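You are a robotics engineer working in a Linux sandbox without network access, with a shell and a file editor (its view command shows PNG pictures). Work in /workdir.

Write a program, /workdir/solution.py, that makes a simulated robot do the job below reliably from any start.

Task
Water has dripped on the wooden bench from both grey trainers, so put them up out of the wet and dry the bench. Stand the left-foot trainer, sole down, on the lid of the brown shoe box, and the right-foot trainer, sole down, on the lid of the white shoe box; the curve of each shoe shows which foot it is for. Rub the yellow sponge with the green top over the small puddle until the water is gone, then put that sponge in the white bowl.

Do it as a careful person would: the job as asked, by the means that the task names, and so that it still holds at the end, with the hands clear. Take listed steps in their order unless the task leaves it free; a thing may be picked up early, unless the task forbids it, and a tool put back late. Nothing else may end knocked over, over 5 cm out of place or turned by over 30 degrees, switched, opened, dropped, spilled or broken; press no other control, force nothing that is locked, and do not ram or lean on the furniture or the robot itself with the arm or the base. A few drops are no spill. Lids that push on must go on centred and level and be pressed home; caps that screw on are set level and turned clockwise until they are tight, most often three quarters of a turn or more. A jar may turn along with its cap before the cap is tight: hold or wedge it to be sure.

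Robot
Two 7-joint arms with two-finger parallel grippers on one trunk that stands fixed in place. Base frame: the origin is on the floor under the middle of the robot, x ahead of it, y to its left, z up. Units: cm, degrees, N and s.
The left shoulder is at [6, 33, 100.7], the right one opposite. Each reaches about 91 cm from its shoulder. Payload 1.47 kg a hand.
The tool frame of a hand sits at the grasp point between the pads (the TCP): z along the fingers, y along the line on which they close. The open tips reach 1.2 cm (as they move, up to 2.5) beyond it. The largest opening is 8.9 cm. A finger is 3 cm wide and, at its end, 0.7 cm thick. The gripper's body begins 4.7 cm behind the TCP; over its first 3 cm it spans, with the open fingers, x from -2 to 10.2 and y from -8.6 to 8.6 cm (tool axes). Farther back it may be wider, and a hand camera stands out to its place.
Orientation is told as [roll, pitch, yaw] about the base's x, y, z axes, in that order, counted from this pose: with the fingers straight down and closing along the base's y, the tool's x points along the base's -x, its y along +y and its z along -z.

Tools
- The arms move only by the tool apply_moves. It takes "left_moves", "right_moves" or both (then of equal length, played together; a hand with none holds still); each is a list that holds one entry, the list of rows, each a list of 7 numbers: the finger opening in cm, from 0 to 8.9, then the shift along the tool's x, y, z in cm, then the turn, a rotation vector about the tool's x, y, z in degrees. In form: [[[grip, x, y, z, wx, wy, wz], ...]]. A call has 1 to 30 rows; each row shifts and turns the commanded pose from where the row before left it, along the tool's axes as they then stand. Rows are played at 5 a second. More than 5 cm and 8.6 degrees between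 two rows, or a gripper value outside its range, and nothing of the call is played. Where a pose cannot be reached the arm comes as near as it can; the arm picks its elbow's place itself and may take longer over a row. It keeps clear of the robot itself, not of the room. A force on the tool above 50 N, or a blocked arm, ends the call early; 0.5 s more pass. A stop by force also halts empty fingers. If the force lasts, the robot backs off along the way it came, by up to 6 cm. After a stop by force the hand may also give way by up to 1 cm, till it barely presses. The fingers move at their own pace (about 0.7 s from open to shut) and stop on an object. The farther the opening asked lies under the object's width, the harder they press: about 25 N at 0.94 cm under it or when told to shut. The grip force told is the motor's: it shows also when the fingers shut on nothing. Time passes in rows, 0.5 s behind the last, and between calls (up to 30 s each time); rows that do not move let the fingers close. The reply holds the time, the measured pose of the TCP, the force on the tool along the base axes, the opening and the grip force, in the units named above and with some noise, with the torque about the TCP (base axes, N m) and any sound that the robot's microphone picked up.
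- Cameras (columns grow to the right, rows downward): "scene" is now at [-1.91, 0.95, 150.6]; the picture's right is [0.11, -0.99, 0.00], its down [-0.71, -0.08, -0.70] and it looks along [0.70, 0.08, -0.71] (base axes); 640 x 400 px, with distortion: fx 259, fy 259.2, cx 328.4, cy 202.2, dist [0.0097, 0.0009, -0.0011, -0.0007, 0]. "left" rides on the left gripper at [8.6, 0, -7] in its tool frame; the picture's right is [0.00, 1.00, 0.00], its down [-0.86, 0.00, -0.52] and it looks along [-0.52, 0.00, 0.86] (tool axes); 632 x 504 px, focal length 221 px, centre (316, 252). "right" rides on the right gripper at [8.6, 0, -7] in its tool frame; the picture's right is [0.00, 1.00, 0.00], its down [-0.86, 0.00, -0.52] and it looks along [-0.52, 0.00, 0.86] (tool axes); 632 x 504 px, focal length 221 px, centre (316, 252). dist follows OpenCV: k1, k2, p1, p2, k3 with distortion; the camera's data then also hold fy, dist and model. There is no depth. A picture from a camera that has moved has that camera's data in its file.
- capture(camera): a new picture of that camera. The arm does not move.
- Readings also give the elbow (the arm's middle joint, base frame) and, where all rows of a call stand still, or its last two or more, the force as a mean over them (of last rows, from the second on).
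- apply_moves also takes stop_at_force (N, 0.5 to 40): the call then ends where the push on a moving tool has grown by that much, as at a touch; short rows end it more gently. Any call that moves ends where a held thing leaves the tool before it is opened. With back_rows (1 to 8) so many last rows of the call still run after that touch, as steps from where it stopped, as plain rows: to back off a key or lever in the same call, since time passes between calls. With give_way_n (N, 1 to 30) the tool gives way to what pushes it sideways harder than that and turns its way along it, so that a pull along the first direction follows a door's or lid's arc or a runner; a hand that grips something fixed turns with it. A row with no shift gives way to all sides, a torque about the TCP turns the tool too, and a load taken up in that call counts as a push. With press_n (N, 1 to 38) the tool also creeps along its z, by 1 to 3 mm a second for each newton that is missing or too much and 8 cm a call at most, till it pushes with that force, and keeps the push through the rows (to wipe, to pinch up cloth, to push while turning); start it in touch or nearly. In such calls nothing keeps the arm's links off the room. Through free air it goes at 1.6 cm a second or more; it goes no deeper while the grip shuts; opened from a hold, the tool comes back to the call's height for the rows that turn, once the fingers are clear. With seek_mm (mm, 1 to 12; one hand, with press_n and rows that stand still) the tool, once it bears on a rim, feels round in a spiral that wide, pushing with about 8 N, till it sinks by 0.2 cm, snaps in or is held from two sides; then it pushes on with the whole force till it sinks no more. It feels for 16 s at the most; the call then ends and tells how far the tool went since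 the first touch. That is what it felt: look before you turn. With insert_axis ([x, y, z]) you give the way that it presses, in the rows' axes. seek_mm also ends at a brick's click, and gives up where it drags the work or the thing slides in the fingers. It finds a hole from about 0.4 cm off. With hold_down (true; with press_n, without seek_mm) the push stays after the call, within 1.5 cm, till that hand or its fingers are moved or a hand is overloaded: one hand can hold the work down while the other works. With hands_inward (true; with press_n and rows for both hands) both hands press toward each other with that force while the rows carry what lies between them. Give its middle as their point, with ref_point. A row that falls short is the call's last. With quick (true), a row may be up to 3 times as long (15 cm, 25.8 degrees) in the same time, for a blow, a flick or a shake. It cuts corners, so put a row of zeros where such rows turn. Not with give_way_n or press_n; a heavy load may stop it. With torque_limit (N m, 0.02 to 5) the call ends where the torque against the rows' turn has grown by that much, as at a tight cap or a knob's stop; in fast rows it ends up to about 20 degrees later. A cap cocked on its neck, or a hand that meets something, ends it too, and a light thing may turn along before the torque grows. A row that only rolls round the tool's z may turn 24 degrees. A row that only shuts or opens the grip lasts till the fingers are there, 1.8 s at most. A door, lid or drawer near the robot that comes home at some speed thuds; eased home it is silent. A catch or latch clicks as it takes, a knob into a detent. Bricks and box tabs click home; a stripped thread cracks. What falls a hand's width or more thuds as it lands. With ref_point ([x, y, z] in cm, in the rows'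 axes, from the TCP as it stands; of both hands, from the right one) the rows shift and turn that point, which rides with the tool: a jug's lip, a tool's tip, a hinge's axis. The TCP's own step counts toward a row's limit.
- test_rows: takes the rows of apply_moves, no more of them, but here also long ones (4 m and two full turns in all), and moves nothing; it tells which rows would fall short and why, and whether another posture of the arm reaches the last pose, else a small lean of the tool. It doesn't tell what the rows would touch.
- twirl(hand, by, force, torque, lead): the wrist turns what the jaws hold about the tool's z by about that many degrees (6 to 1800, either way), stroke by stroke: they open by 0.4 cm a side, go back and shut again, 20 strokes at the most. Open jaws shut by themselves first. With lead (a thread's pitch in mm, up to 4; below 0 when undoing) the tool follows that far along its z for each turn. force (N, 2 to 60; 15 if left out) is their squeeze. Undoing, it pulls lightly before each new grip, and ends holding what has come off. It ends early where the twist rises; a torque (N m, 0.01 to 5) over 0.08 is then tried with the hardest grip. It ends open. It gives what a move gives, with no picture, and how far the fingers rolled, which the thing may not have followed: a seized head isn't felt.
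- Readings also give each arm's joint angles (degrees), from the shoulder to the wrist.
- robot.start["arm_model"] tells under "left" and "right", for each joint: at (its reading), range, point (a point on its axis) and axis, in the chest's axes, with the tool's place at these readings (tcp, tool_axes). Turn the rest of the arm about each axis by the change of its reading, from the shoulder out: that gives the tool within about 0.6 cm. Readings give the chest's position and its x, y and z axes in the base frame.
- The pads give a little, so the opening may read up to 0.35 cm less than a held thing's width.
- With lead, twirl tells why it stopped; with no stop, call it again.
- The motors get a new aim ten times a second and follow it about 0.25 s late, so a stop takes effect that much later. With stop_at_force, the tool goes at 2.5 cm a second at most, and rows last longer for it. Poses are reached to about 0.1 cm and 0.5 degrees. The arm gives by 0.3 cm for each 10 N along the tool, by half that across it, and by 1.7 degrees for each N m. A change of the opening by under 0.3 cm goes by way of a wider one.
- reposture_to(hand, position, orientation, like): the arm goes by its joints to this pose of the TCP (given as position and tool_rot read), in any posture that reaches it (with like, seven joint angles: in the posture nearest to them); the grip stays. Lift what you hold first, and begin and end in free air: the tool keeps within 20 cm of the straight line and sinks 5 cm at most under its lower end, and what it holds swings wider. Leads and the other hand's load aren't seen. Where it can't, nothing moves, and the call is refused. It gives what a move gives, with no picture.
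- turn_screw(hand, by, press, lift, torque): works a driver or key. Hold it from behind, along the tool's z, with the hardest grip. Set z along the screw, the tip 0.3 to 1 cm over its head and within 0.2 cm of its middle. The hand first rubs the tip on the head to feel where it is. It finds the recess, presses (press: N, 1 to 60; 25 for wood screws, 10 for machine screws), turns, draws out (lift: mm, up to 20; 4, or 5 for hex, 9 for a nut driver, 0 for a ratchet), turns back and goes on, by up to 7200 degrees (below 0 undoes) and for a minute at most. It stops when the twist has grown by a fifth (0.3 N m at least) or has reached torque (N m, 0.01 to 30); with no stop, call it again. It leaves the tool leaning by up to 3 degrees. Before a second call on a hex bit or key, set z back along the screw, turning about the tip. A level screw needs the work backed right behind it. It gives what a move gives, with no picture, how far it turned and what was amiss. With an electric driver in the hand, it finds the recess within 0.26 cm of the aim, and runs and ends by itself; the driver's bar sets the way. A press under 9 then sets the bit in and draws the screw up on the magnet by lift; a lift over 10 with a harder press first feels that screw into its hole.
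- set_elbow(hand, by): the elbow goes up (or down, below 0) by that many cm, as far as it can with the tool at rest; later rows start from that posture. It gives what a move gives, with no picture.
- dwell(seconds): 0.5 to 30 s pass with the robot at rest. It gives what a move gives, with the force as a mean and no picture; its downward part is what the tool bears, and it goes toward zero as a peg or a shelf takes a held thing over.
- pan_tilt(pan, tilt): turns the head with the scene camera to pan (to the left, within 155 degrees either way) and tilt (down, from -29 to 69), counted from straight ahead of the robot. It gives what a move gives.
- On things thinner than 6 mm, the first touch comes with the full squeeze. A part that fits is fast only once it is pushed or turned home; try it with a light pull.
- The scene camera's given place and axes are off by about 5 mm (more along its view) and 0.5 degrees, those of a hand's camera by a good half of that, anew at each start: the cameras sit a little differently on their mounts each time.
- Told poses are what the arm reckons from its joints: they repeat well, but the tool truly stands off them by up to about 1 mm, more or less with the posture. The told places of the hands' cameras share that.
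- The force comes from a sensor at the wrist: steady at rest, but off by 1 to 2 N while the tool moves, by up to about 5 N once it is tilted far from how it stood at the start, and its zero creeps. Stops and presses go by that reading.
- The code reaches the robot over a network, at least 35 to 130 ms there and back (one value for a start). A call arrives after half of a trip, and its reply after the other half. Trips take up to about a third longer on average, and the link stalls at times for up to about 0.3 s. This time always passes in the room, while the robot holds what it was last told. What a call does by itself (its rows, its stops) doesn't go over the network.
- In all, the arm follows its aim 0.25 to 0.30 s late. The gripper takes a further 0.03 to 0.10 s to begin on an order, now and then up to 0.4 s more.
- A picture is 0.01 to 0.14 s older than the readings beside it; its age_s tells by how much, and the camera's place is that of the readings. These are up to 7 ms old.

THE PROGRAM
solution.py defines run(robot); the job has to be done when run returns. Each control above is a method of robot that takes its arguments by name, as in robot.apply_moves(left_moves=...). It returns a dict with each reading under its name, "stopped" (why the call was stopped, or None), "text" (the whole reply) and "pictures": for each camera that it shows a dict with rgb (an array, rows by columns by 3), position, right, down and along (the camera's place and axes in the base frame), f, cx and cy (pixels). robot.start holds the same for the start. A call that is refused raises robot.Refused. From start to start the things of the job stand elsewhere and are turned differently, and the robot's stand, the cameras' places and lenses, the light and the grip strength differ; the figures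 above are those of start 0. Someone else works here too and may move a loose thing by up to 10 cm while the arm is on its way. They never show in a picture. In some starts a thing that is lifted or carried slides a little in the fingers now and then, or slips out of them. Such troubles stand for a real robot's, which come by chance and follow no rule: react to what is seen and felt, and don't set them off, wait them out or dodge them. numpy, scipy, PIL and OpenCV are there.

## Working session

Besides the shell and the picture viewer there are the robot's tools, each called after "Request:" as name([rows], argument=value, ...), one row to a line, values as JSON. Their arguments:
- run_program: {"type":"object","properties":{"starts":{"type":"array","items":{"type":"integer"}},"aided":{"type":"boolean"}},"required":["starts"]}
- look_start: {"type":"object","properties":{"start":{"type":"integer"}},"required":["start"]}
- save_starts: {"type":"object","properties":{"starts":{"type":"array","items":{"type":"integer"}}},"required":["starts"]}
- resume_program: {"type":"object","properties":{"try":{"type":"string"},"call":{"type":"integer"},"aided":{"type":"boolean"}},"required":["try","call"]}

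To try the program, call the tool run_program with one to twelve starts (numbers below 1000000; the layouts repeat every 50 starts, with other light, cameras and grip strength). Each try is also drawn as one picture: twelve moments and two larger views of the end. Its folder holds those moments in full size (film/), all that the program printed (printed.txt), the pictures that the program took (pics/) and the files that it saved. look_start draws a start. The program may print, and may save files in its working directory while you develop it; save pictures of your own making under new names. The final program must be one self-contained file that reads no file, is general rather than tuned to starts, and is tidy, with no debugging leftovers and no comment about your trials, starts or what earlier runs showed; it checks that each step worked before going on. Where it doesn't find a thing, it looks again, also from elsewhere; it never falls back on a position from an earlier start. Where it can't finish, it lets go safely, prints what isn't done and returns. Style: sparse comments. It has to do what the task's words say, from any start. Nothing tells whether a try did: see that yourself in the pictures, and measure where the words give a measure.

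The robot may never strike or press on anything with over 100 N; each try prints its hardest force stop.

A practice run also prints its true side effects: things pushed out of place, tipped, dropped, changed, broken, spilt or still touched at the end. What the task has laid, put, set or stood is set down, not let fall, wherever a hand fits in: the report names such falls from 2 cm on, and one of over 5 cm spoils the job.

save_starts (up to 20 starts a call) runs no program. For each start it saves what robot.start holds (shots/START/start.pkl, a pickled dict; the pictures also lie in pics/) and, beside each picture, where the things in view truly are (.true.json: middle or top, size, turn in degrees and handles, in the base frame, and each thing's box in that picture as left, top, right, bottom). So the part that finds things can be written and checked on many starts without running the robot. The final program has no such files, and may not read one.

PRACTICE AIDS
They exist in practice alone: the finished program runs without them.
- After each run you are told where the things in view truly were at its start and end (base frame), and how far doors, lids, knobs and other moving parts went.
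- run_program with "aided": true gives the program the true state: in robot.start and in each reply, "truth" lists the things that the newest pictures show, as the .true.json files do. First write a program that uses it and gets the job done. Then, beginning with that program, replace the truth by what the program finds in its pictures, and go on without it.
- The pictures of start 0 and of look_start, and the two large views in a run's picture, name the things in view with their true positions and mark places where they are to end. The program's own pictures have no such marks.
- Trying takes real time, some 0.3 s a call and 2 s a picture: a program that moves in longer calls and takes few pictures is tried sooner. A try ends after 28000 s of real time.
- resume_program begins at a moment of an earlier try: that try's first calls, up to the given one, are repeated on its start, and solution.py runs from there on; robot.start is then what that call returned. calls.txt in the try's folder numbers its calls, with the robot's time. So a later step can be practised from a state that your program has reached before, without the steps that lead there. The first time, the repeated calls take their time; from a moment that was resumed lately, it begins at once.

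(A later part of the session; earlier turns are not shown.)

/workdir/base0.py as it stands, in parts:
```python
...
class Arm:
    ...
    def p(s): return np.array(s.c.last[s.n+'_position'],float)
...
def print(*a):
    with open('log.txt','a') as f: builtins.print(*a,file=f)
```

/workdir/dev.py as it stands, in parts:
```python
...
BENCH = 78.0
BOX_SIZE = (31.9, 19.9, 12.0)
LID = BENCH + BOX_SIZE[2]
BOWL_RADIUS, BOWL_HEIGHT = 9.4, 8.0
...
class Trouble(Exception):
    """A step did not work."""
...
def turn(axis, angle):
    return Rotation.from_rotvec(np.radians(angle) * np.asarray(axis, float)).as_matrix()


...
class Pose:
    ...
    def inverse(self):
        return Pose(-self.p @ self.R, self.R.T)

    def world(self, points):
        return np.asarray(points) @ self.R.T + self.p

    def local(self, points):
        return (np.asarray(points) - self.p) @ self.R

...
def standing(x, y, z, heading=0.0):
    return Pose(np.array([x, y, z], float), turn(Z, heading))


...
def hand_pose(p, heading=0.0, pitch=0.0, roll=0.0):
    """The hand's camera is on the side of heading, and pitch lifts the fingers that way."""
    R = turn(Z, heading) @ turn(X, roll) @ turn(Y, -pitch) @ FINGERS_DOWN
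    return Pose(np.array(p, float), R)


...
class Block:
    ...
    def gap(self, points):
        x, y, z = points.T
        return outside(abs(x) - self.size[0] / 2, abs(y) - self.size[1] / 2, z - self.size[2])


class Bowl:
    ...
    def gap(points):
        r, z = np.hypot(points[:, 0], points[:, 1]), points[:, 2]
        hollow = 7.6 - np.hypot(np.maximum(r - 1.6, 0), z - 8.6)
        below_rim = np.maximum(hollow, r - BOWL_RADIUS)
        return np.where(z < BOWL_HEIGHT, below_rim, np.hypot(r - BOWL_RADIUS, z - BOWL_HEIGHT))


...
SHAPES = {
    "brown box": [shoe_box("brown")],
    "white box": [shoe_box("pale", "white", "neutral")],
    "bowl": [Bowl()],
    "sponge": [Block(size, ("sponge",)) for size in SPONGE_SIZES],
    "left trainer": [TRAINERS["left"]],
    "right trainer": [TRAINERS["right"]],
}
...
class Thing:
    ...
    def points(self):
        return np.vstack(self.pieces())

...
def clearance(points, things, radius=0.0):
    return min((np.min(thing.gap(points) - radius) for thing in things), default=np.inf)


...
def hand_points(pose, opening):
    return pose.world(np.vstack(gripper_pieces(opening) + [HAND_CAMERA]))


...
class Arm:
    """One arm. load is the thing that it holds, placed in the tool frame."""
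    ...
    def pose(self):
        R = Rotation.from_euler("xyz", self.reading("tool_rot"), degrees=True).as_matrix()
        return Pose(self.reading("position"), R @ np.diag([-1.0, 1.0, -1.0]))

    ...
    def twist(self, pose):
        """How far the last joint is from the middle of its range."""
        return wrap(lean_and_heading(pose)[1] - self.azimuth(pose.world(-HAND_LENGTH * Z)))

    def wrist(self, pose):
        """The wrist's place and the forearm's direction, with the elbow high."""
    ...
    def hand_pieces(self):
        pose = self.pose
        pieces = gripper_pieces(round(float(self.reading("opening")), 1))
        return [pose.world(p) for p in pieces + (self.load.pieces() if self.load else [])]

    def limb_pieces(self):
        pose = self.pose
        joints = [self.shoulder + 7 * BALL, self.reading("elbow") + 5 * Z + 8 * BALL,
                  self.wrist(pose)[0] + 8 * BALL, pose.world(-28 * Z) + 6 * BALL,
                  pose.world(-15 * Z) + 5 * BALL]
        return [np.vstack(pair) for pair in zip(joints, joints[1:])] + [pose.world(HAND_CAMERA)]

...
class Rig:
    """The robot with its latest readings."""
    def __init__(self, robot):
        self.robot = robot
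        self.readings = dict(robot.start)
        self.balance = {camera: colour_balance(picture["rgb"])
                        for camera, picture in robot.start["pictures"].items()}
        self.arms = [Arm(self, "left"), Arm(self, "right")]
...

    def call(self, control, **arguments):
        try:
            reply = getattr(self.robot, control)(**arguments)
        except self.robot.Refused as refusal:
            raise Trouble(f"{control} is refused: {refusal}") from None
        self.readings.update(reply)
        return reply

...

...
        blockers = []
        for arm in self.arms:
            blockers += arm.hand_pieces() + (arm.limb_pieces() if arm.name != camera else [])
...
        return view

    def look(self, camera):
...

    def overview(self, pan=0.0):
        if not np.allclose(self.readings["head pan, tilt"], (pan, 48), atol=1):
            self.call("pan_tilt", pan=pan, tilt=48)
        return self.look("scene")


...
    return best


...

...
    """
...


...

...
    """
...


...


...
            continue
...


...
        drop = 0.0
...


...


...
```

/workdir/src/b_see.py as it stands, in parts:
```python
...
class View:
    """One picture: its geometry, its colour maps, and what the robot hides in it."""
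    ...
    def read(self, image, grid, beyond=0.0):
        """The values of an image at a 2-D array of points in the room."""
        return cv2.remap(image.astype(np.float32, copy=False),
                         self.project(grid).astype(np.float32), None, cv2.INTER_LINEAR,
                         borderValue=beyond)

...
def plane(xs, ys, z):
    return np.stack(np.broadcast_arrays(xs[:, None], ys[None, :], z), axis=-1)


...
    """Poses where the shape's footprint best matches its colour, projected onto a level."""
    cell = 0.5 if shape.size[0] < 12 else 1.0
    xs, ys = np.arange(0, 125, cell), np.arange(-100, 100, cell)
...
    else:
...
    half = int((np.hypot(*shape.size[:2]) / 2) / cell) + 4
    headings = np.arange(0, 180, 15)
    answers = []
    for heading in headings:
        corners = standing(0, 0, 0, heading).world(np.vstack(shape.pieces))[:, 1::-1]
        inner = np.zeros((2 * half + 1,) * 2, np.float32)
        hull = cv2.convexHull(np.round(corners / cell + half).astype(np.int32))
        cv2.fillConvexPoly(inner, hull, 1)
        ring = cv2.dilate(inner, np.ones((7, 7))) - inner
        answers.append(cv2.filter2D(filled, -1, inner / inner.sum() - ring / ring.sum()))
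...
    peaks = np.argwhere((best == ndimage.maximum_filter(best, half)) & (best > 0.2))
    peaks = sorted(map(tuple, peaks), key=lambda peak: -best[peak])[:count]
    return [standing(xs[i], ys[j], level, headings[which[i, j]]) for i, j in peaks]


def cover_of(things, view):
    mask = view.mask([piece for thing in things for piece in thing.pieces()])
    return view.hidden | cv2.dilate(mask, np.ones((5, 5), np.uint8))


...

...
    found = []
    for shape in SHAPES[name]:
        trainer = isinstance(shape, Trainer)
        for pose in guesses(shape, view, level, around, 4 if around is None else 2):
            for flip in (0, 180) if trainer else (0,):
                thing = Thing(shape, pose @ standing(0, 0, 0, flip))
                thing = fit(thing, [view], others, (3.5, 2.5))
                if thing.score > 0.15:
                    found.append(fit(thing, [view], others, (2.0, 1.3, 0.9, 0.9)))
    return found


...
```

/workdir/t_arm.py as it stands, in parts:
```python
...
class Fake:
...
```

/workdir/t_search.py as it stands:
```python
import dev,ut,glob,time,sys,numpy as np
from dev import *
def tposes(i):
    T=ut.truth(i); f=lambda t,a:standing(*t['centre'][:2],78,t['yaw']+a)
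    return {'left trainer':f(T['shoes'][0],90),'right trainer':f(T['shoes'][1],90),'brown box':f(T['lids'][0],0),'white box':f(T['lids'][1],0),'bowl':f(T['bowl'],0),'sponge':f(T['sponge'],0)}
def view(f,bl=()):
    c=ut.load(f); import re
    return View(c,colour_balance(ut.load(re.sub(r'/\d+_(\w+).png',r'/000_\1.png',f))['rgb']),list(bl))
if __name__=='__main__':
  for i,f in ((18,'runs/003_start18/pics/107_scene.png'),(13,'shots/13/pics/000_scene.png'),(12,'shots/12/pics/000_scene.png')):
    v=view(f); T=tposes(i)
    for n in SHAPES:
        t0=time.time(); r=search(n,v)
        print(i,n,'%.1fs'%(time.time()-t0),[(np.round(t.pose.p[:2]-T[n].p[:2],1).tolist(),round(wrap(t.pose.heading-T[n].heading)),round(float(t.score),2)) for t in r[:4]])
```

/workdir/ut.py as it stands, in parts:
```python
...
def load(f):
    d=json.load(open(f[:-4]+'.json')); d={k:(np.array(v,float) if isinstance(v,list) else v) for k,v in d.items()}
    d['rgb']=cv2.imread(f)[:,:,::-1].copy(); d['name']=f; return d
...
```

View /workdir/v/a.png

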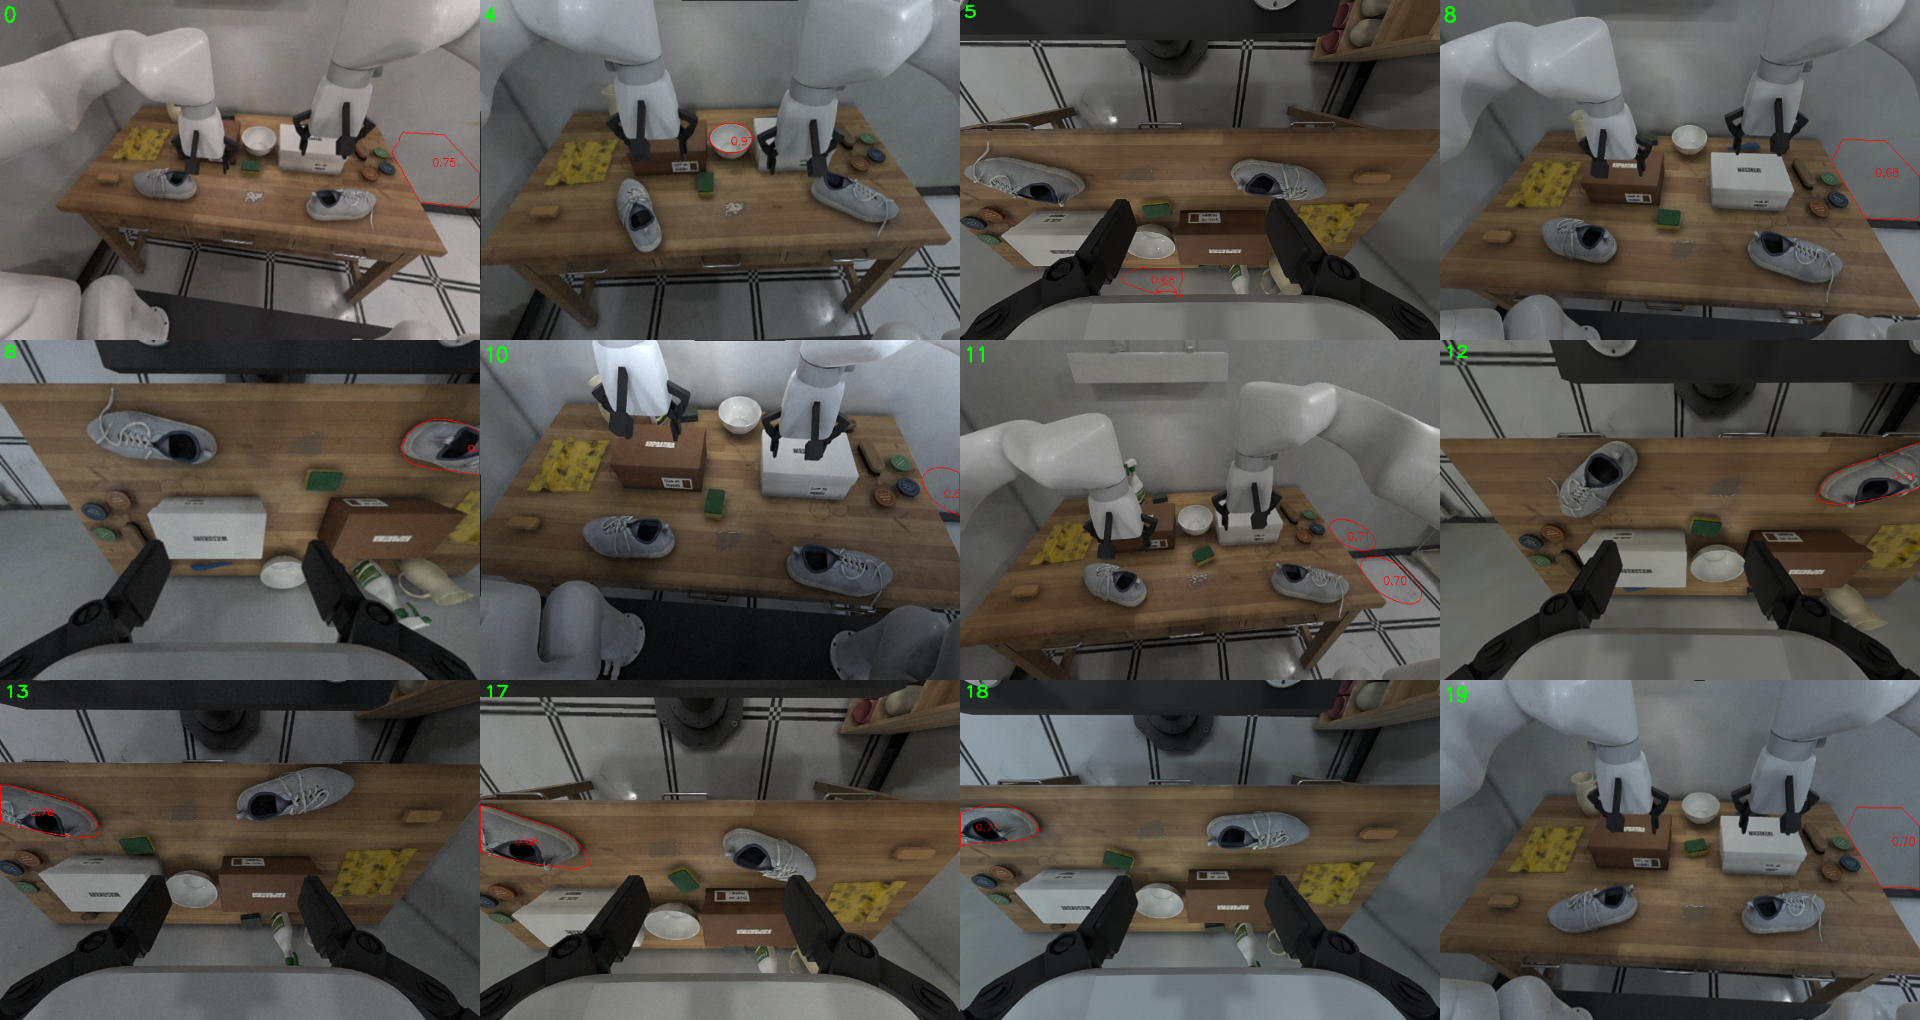

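```bash
cd /workdir && python3 - <<'EOF'
s=open('src/b_see.py').read()
a=s.index('def guesses'); b=s.index('def cover_of')
s=s[:a]+'''def guesses(shape, view, level, around, count):
    """Poses where the shape's footprint best matches its colour, projected onto a level."""
    cell = 0.5 if shape.size[0] < 12 else 1.0
    xs, ys = np.arange(0, 125, cell), np.arange(-100, 100, cell)
    if around is None:
        wood = view.read(view.maps["wood"], plane(xs, ys, BENCH)).cumsum(axis=1) * cell
        allowed = (wood > 3) & (wood < wood[:, -1:] - 3)
    else:
        allowed = np.hypot(xs[:, None] - around[0], ys - around[1]) < 16
    colour = np.where(view.hidden, 0.4, view.maps[shape.outlines[0][1][0]])
    filled = np.min([view.read(colour, plane(xs, ys, level + h), 0.4) for h in shape.levels], axis=0)
    half = int((np.hypot(*shape.size[:2]) / 2) / cell) + 4
    headings = np.arange(0, 180, 15)
    answers = []
    for heading in headings:
        corners = standing(0, 0, 0, heading).world(np.vstack(shape.pieces))[:, 1::-1]
        inner = np.zeros((2 * half + 1,) * 2, np.float32)
        hull = cv2.convexHull(np.round(corners / cell + half).astype(np.int32))
        cv2.fillConvexPoly(inner, hull, 1)
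        ring = cv2.dilate(inner, np.ones((7, 7))) - inner
        answers.append(cv2.filter2D(filled, -1, inner / inner.sum() - ring / ring.sum()))
    best, which = np.max(answers, axis=0) * allowed, np.argmax(answers, axis=0)
    peaks = np.argwhere((best == ndimage.maximum_filter(best, half)) & (best > 0.2))
    peaks = sorted(map(tuple, peaks), key=lambda peak: -best[peak])[:count]
    return [standing(xs[i], ys[j], level, headings[which[i, j]]) for i, j in peaks]


'''+s[b:]
s=s.replace('''def search(name, view, others=(), level=BENCH):
    """All that looks like the named thing standing on a level."""''','''def search(name, view, others, level=BENCH, around=None):
    """All that looks like the named thing on a level, round a point or anywhere on the bench."""''')
s=s.replace("guesses(shape, view, level, 6 if trainer else 3)","guesses(shape, view, level, around, 4 if around is None else 2)")
open('src/b_see.py','w').write(s)
s=open('src/c_arm.py').read()
a=s.index('    def look(self, camera):'); b=s.index('    def overview')
s=s[:a]+'''    def view(self, camera, picture):
        blockers = []
        for arm in self.arms:
            blockers += arm.hand_pieces() + (arm.limb_pieces() if arm.name != camera else [])
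        view = View(picture, self.balance[camera], blockers)
        if camera == "scene":
            view.eye += self.head_offset
        return view

    def look(self, camera):
        return self.view(camera, self.call("capture", camera=camera)["pictures"][camera])

'''+s[b:]
s=s.replace('''        self.arms = [Arm(self, "left"), Arm(self, "right")]
''','''        self.arms = [Arm(self, "left"), Arm(self, "right")]
        self.head_offset = np.zeros(3)
''')
open('src/c_arm.py','w').write(s)
EOF
cat > src/d_plan.py <<'EOF'
# ---------------------------------------------------------------- planning

COLLAR_OPENING = 5.0
DRAG_OPENING = 2.0
SPONGE_SLACK, SPONGE_SQUEEZE = 1.8, 1.4


def shortfall(value, wanted):
    return max(wanted - value, 0.0)


def cheapest(options, complaint):
    """The option with the least cost, which is its first entry."""
    best = min(options, key=lambda option: option[0], default=None)
    if best is None:
        raise Trouble(complaint)
    return best


def lid_places(arm, load, box):
    """Ways to stand a held trainer on a box: (cost, hand pose).

    For a far box the trainer is turned and drawn in a little, and lands on its near edge.
    """
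    near = np.sign(box.pose.local(arm.shoulder)[1])
    for flip, skew, inward in product((0, 180), (0, -8, 8, -15, 15, -21, 21), (0, 1, 2, 3)):
        stance = standing(0, near * inward, BOX_SIZE[2], flip + skew)
        margin = BOX_SIZE[1] / 2 - abs(stance.world(load.shape.sole)[:, 1]).max()
        toe_outward = (box.pose @ stance).R[1, 0] * arm.side > 0
        edge = 5.0 * np.sign(stance.R[1, 1]) * near * Y
        for lean in (0, 6, 12):
            R = turn(X, -lean * np.sign(edge[1]))
            hand = box.pose @ stance @ Pose(edge - R @ edge, R) @ load.pose.inverse()
            spare = arm.spare(hand + 2.5 * Z)
            if spare > -0.3:
                yield (abs(skew) / 10 + inward / 2 + lean / 4 + toe_outward
                       + 2 * shortfall(margin, 1.2) + 3 * shortfall(spare, 1.2)), hand


def collar_grips(arms, trainer, things):
    """Ways to pinch a side of the collar: (cost, arm, hand pose).

    The fingers slant toward the toe, which keeps it from drooping.
    """
    for arm, wall in product(arms, (1, -1)):
        hand = trainer.pose @ hand_pose((-7.0, 3.9 * wall, 6.4), 0, 30, 10 * wall)
        spare = min(arm.spare(hand), arm.spare(hand + 12 * Z))
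        room = arm.room(hand, COLLAR_OPENING, things)
        if spare > 0 and room > 0.3:
            yield shortfall(spare, 8) / 2 + 3 * shortfall(room, 2.5), arm, hand


def sponge_grips(arms, sponge, things):
    """Ways to take the sponge across its width: (cost, arm, hand pose)."""
    _, width, height = sponge.shape.size
    for arm, flip, pitch in product(arms, (0, 180), (33, 22, 10, 0)):
        rise = max(height - 2.8, 0.85) + 2.7 * np.cos(np.radians(pitch - 34))
        hand = sponge.pose @ standing(0, 0, 0, flip) @ hand_pose((-pitch / 25, 0, rise), 0, pitch)
        spare = min(arm.spare(hand), arm.spare(hand + 12 * Z))
        room = arm.room(hand, width + SPONGE_SLACK, things) if spare > 0.5 else 0
        if room > 1.0:
            yield ((33 - pitch) / 20 + abs(arm.twist(hand)) / 90 + shortfall(room, 3)
                   + shortfall(spare, 4) / 2), arm, hand


def drags(arms, sponge, things):
    """Ways to draw the sponge into the open by the fingertips: (cost, arm, hand pose, shift)."""
    length, width, height = sponge.shape.size
    for heading, distance in product((0, -25, 25, -50, 50), (4, 7, 10, 14, 19)):
        back = turn(Z, heading) @ X
        shifts = np.outer(np.linspace(0, -distance, 4), back)
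        gaps = [clearance(sponge.points() + shift, things) for shift in shifts]
        end = replace(sponge, pose=sponge.pose + shifts[-1])
        grips = [grip[0] for grip in sponge_grips(arms, end, things)]
        if not grips or min(gaps) < min(gaps[0] - 0.1, 1.0):
            continue
        radius = 1 / np.max(abs(back @ sponge.pose.R)[:2] * 2 / [length, width])
        spot = sponge.pose.p + 0.42 * radius * back + height * Z
        for arm, pitch in product(arms, (20, 32)):
            hand = hand_pose(spot, heading, pitch) @ Pose(np.array([1.5, 0, -2.5]), np.eye(3))
            room = min(arm.room(hand + shift, DRAG_OPENING, things) for shift in shifts)
            if room > 0.5 and min(arm.spare(hand + 8 * Z), arm.spare(hand + shifts[-1])) > 0.5:
                yield (min(grips) + distance / 8 + abs(heading) / 50 + pitch / 40
                       + 2 * shortfall(room, 2.5)), arm, hand, shifts[-1]


def bowl_places(arm, load, bowl, things):
    """Ways to lower the held sponge till it touches the bowl: (cost, hand pose, lift over the rim)."""
    azimuth = arm.azimuth(bowl.pose.p)
    opening = load.shape.size[1] + 1.0
    sponge, fingers = load.points(), hand_points(standing(0, 0, 0), opening)
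    for swing, pitch, short in product((0, -14, 14), (8, 18, 26, 33, 40, 47), (0, 1.2, 2.4)):
        R = hand_pose(bowl.pose.p, azimuth + swing, pitch).R
        middle = bowl.pose.p - short * turn(Z, azimuth) @ X + 2.6 * Z
        hand = Pose(middle - R @ load.middle, R)
        while (gap := bowl.gap(hand.world(sponge)).min()) < -0.05:
            hand = hand - gap * Z
        drop = 0.0
        while drop < 2 and bowl.gap(hand.world(fingers)).min() < 0.2:
            hand, drop = hand + 0.25 * Z, drop + 0.25
        lift = BENCH + BOWL_HEIGHT + 1.8 - hand.world(sponge)[:, 2].min()
        spare = min(arm.spare(hand), arm.spare(over_rim(hand, lift)))
        room = arm.room(hand, opening, things) if spare > 0 else 0
        tilt = (hand @ load.pose).tilt
        if room > 0.5 and drop < 2 and tilt < 28:
            yield (tilt / 12 + abs(swing) / 25 + short / 1.2 + 2 * drop
                   + 2 * shortfall(spare, 1.2) + 1.5 * shortfall(room, 3)), hand, lift


def over_rim(hand, lift):
    return hand + lift * (Z - 0.4 * turn(Z, hand.heading) @ X)


def bench_places(arm, load, point, things):
    """Ways to hold the sponge flat on the bench at a point: (cost, hand pose)."""
    for swing in (0, -20, 20, -40, 40, -60, 60):
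        hand = standing(*point[:2], BENCH, arm.azimuth(point) + swing) @ load.pose.inverse()
        spare, room = arm.spare(hand), arm.room(hand, load.shape.size[1], things)
        if spare > 0 and room > 0.5:
            yield abs(swing) / 40 + shortfall(spare, 10) + shortfall(room, 8), hand


def strokes(sponge, water):
    """Shifts that take the sponge over all the water, lane by lane and back again."""
    spots = sponge.pose.local(water)
    low, high = spots.min(axis=0), spots.max(axis=0)
    inset = min(2.0, (high[0] - low[0]) / 2 - 1.0)
    lanes = np.linspace(low[0] + inset, high[0] - inset, int((high[0] - low[0] - 2 * inset) / 6) + 2)
    ends = (low[1] - 1.0, high[1] + 1.0)
    path = [(x, y, 0) for index, x in enumerate(lanes) for y in ends[::(-1) ** index]]
    return np.array(path + path[-2::-1]) @ sponge.pose.R.T


EOF
cat src/[a-d]_*.py > dev.py
cat > t_plan.py <<'EOF'
from t_arm import *
from t_search import tposes
import time
for i in range(20):
    rig=Rig(Fake(i)); T={n:Thing(SHAPES[n][0],p) for n,p in tposes(i).items()}; O=lambda *a:[t for n,t in T.items() if n not in a]
    s='%2d'%i; t0=time.time()
    for n,b in(('left trainer','brown box'),('right trainer','white box')):
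        opts=[(c+c2,arm,h,h2) for c,arm,h in collar_grips(rig.arms,T[n],O(n)) for c2,h2 in lid_places(arm,replace(T[n],pose=h.inverse()@T[n].pose),T[b])]
        c,arm,h,h2=cheapest(opts,'x'); P=h2@h.inverse()@T[n].pose
        s+=' | %s c%.1f w%+d h%.0f dx%.1f t%.0f sp%.1f'%(arm.name[0],c,np.sign(T[n].pose.local(h.p)[1]),P.heading,(P.p-T[b].pose.p)[0],P.tilt,arm.spare(h2)); T[n]=replace(T[n],pose=standing(*P.p[:2],LID,P.heading))
    t1=time.time(); sp=T['sponge']; g=list(sponge_grips(rig.arms,sp,O('sponge')))
    if not g:
        c,arm,h,sh=cheapest(drags(rig.arms,sp,O('sponge')),'drag'); s+=' | drag %s %.1f %s'%(arm.name[0],c,sh[:2].round()); sp=replace(sp,pose=sp.pose+sh); g=list(sponge_grips(rig.arms,sp,O('sponge')))
    t2=time.time()
    opts=[(c+c2,c,arm,h,h2) for c,arm,h in g for c2,h2,l in bowl_places(arm,replace(sp,pose=h.inverse()@sp.pose),T['bowl'],O('sponge','bowl'))]
    if opts:
        c,c1,arm,h,h2=cheapest(opts,''); s+=' | %s g%.1f p%.0f b%.1f p%.0f z%.1f sp%.1f rm%.1f'%(arm.name[0],c1,180-h.tilt,c-c1,180-h2.tilt,h2.p[2],arm.spare(h2),arm.room(h2,7.0,O('sponge','bowl')))
    else: s+=' | NO BOWL %d'%len(g)
    print(s,'| %.1f %.1f %.1f'%(t1-t0,t2-t1,time.time()-t2))
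EOF
python3 t_plan.py
```

```text
 0 | l c3.6 w+1 h-69 dx-0.0 t6 sp2.0 | r c3.5 w+1 h75 dx-1.0 t6 sp2.5 | drag l 4.3 [-7. -0.] | l g2.0 p33 b1.4 p33 z83.6 sp1.4 rm2.4 | 0.2 0.6 0.4
 1 | l c1.3 w+1 h-82 dx-1.0 t0 sp2.4 | r c2.0 w+1 h75 dx-1.0 t0 sp2.3 | r g0.3 p33 b1.4 p33 z83.6 sp6.7 rm2.5 | 0.2 0.0 0.3
 2 | l c0.0 w+1 h-90 dx0.0 t0 sp2.8 | r c0.0 w+1 h90 dx0.0 t0 sp2.0 | drag l 3.1 [-4. -0.] | l g0.6 p33 b2.1 p33 z83.6 sp8.5 rm2.0 | 0.1 0.5 0.5
 3 | l c1.7 w+1 h-82 dx-1.0 t0 sp2.4 | r c2.0 w+1 h75 dx-1.0 t0 sp2.3 | r g0.6 p33 b1.4 p33 z83.6 sp6.7 rm2.5 | 0.1 0.0 0.4
 4 | l c3.2 w-1 h-75 dx-0.0 t6 sp1.8 | r c4.1 w+1 h69 dx-0.0 t6 sp1.7 | r g0.5 p33 b1.2 p33 z83.6 sp2.1 rm2.6 | 0.1 0.0 0.2
 5 | l c3.5 w+1 h-75 dx-1.0 t6 sp1.9 | r c3.6 w+1 h69 dx-0.0 t6 sp2.8 | drag l 3.3 [-7. -0.] | r g0.9 p33 b2.4 p40 z83.8 sp2.3 rm2.2 | 0.1 0.5 0.4
 6 | l c1.4 w-1 h-90 dx0.0 t0 sp10.1 | l c0.0 w+1 h-90 dx0.0 t0 sp3.1 | l g1.9 p33 b1.0 p33 z83.6 sp1.1 rm2.9 | 0.2 0.0 0.5
 7 | l c3.5 w+1 h-75 dx-1.0 t6 sp1.9 | r c3.6 w+1 h69 dx-0.0 t6 sp2.8 | r g1.1 p33 b2.4 p40 z83.8 sp2.3 rm2.2 | 0.1 0.0 0.1
 8 | l c1.0 w-1 h-90 dx0.0 t0 sp10.1 | l c0.0 w+1 h-90 dx-0.0 t0 sp3.1 | l g1.5 p33 b2.0 p33 z85.3 sp1.5 rm3.0 | 0.2 0.0 0.4
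 9 | l c1.3 w+1 h-82 dx-1.0 t0 sp2.4 | r c2.0 w+1 h75 dx-1.0 t0 sp2.3 | drag l 2.3 [-7. -0.] | r g1.4 p33 b1.5 p33 z83.6 sp5.0 rm2.4 | 0.1 0.6 0.7
10 | l c0.0 w+1 h-90 dx0.0 t0 sp10.6 | l c0.0 w+1 h-90 dx0.0 t0 sp3.1 | l g0.4 p33 b2.0 p33 z85.3 sp1.5 rm3.3 | 0.2 0.0 0.3
11 | l c1.5 w+1 h-75 dx0.0 t0 sp3.0 | r c1.5 w+1 h75 dx0.0 t0 sp2.6 | l g0.5 p33 b1.9 p33 z83.6 sp4.1 rm2.1 | 0.1 0.0 0.3
12 | l c0.5 w+1 h-90 dx0.0 t0 sp3.5 | r c3.1 w+1 h82 dx0.0 t0 sp3.4 | drag l 3.0 [-6.  3.] | r g1.8 p10 b0.7 p8 z83.5 sp1.8 rm2.7 | 0.2 0.8 0.9
13 | l c1.3 w+1 h-90 dx0.0 t0 sp3.5 | r c0.5 w-1 h90 dx-1.0 t0 sp2.1 | drag l 3.8 [-7. -0.] | r g1.1 p33 b1.5 p33 z83.6 sp11.2 rm2.3 | 0.2 0.5 0.5
14 | l c3.5 w+1 h-75 dx-1.0 t6 sp1.9 | r c3.6 w+1 h69 dx-0.0 t6 sp2.8 | drag l 2.1 [-7. -0.] | l g0.5 p33 b2.5 p40 z83.8 sp1.5 rm2.1 | 0.4 0.9 0.9
15 | l c1.5 w+1 h-75 dx0.0 t0 sp3.0 | r c1.5 w+1 h75 dx0.0 t0 sp2.6 | r g0.2 p33 b1.8 p33 z83.6 sp4.9 rm2.2 | 0.3 0.0 0.4
16 | l c3.6 w+1 h-69 dx-0.0 t6 sp2.0 | r c3.5 w+1 h75 dx-1.0 t6 sp2.5 | l g0.3 p33 b1.4 p33 z83.6 sp1.4 rm2.4 | 0.3 0.0 0.5
17 | l c3.2 w-1 h-75 dx-0.0 t6 sp1.8 | r c4.1 w+1 h69 dx-0.0 t6 sp1.7 | r g0.0 p33 b1.2 p33 z83.6 sp2.1 rm2.6 | 0.3 0.0 0.3
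18 | l c1.5 w+1 h-75 dx0.0 t0 sp3.0 | r c1.5 w+1 h75 dx0.0 t0 sp2.6 | drag l 3.0 [-4. -0.] | r g0.6 p33 b1.8 p33 z83.6 sp4.9 rm2.2 | 0.3 0.9 0.7
19 | l c0.0 w+1 h-90 dx0.0 t0 sp7.3 | r c0.0 w+1 h90 dx0.0 t0 sp6.5 | NO BOWL 2 | 0.4 0.0 0.1
```

```bash
cd /workdir && cat > t_19.py <<'EOF'
from t_arm import *
from t_search import tposes
for i in (19,8):
    rig=Rig(Fake(i)); T={n:Thing(SHAPES[n][0],p) for n,p in tposes(i).items()}
    T['left trainer']=replace(T['left trainer'],pose=standing(*T['brown box'].pose.p[:2],LID,-90)); T['right trainer']=replace(T['right trainer'],pose=standing(*T['white box'].pose.p[:2],LID,90))
    O=lambda *a:[t for n,t in T.items() if n not in a]
    arm=rig.arms[int(T['bowl'].pose.p[1]<0)]
    for gp,back in product((33,44),(0,2)):
        rise=0.85+2.7*np.cos(np.radians(gp-34)); h=hand_pose((-gp/25-back,0,rise),0,gp)
        load=replace(T['sponge'],pose=h.inverse())
        o=sorted(bowl_places(arm,load,T['bowl'],O('sponge','bowl')),key=lambda o:o[0])[:2] or [(-1,*x[1:]) for x in sorted(bowl_places(arm,load,T['bowl'],[]),key=lambda o:o[0])[:2]]
        for c,h2,l in o: print(i,gp,back,'c%.1f p%.0f sw%.0f z%.1f sp%.1f %.1f'%(c,180-h2.tilt,h2.heading-arm.azimuth(T['bowl'].pose.p),h2.p[2],arm.spare(h2),arm.spare(over_rim(h2,l))),[round(float(arm.room(h2,7.,[t])),1) for t in O('sponge','bowl')],arm.wrist(h2)[0].round())
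EOF
python3 t_19.py
```

```text
19 33 0 c6.1 p40 sw-14 z85.7 sp1.2 3.2 [12.4, 1.1, 7.7, 2.5] [ 65. -10. 100.]
19 33 2 c5.4 p33 sw-14 z86.6 sp1.0 2.4 [12.5, 4.2, 7.5, 2.7] [ 65. -10. 104.]
19 33 2 c5.7 p33 sw0 z85.8 sp1.6 3.4 [13.5, 1.6, 9.2, 1.2] [ 66. -12. 102.]
19 44 0 c6.1 p40 sw-14 z85.4 sp1.2 3.4 [12.3, 0.8, 7.7, 2.3] [ 65. -10. 100.]
19 44 2 c6.2 p33 sw0 z85.6 sp1.6 3.9 [13.5, 1.3, 9.1, 1.2] [ 66. -12. 102.]
19 44 2 c6.3 p33 sw-14 z86.6 sp1.0 2.8 [12.5, 4.3, 7.5, 2.7] [ 65. -10. 104.]
8 33 0 c2.0 p33 sw0 z85.3 sp1.5 3.5 [3.0, 14.7, 5.4, 8.0] [ 66.  12. 102.]
8 33 0 c2.9 p33 sw14 z85.6 sp1.1 2.8 [5.0, 12.4, 7.0, 8.1] [ 65.  10. 102.]
8 33 2 c1.6 p33 sw14 z84.4 sp1.8 4.0 [3.9, 11.6, 6.2, 7.3] [ 65.  10. 101.]
8 33 2 c1.8 p33 sw14 z83.6 sp0.6 3.1 [3.3, 12.1, 6.7, 7.8] [ 66.   9. 101.]
8 44 0 c3.2 p40 sw14 z84.2 sp1.9 4.5 [2.1, 11.6, 5.1, 7.9] [65. 10. 99.]
8 44 0 c3.4 p40 sw14 z83.9 sp0.7 3.5 [2.0, 11.8, 5.0, 7.8] [66. 10. 99.]
8 44 2 c1.7 p33 sw0 z84.9 sp1.1 3.7 [2.6, 14.7, 5.4, 8.2] [ 66.  11. 101.]
8 44 2 c2.3 p40 sw14 z84.0 sp2.6 5.3 [2.1, 11.0, 5.0, 7.4] [64. 10. 99.]
```

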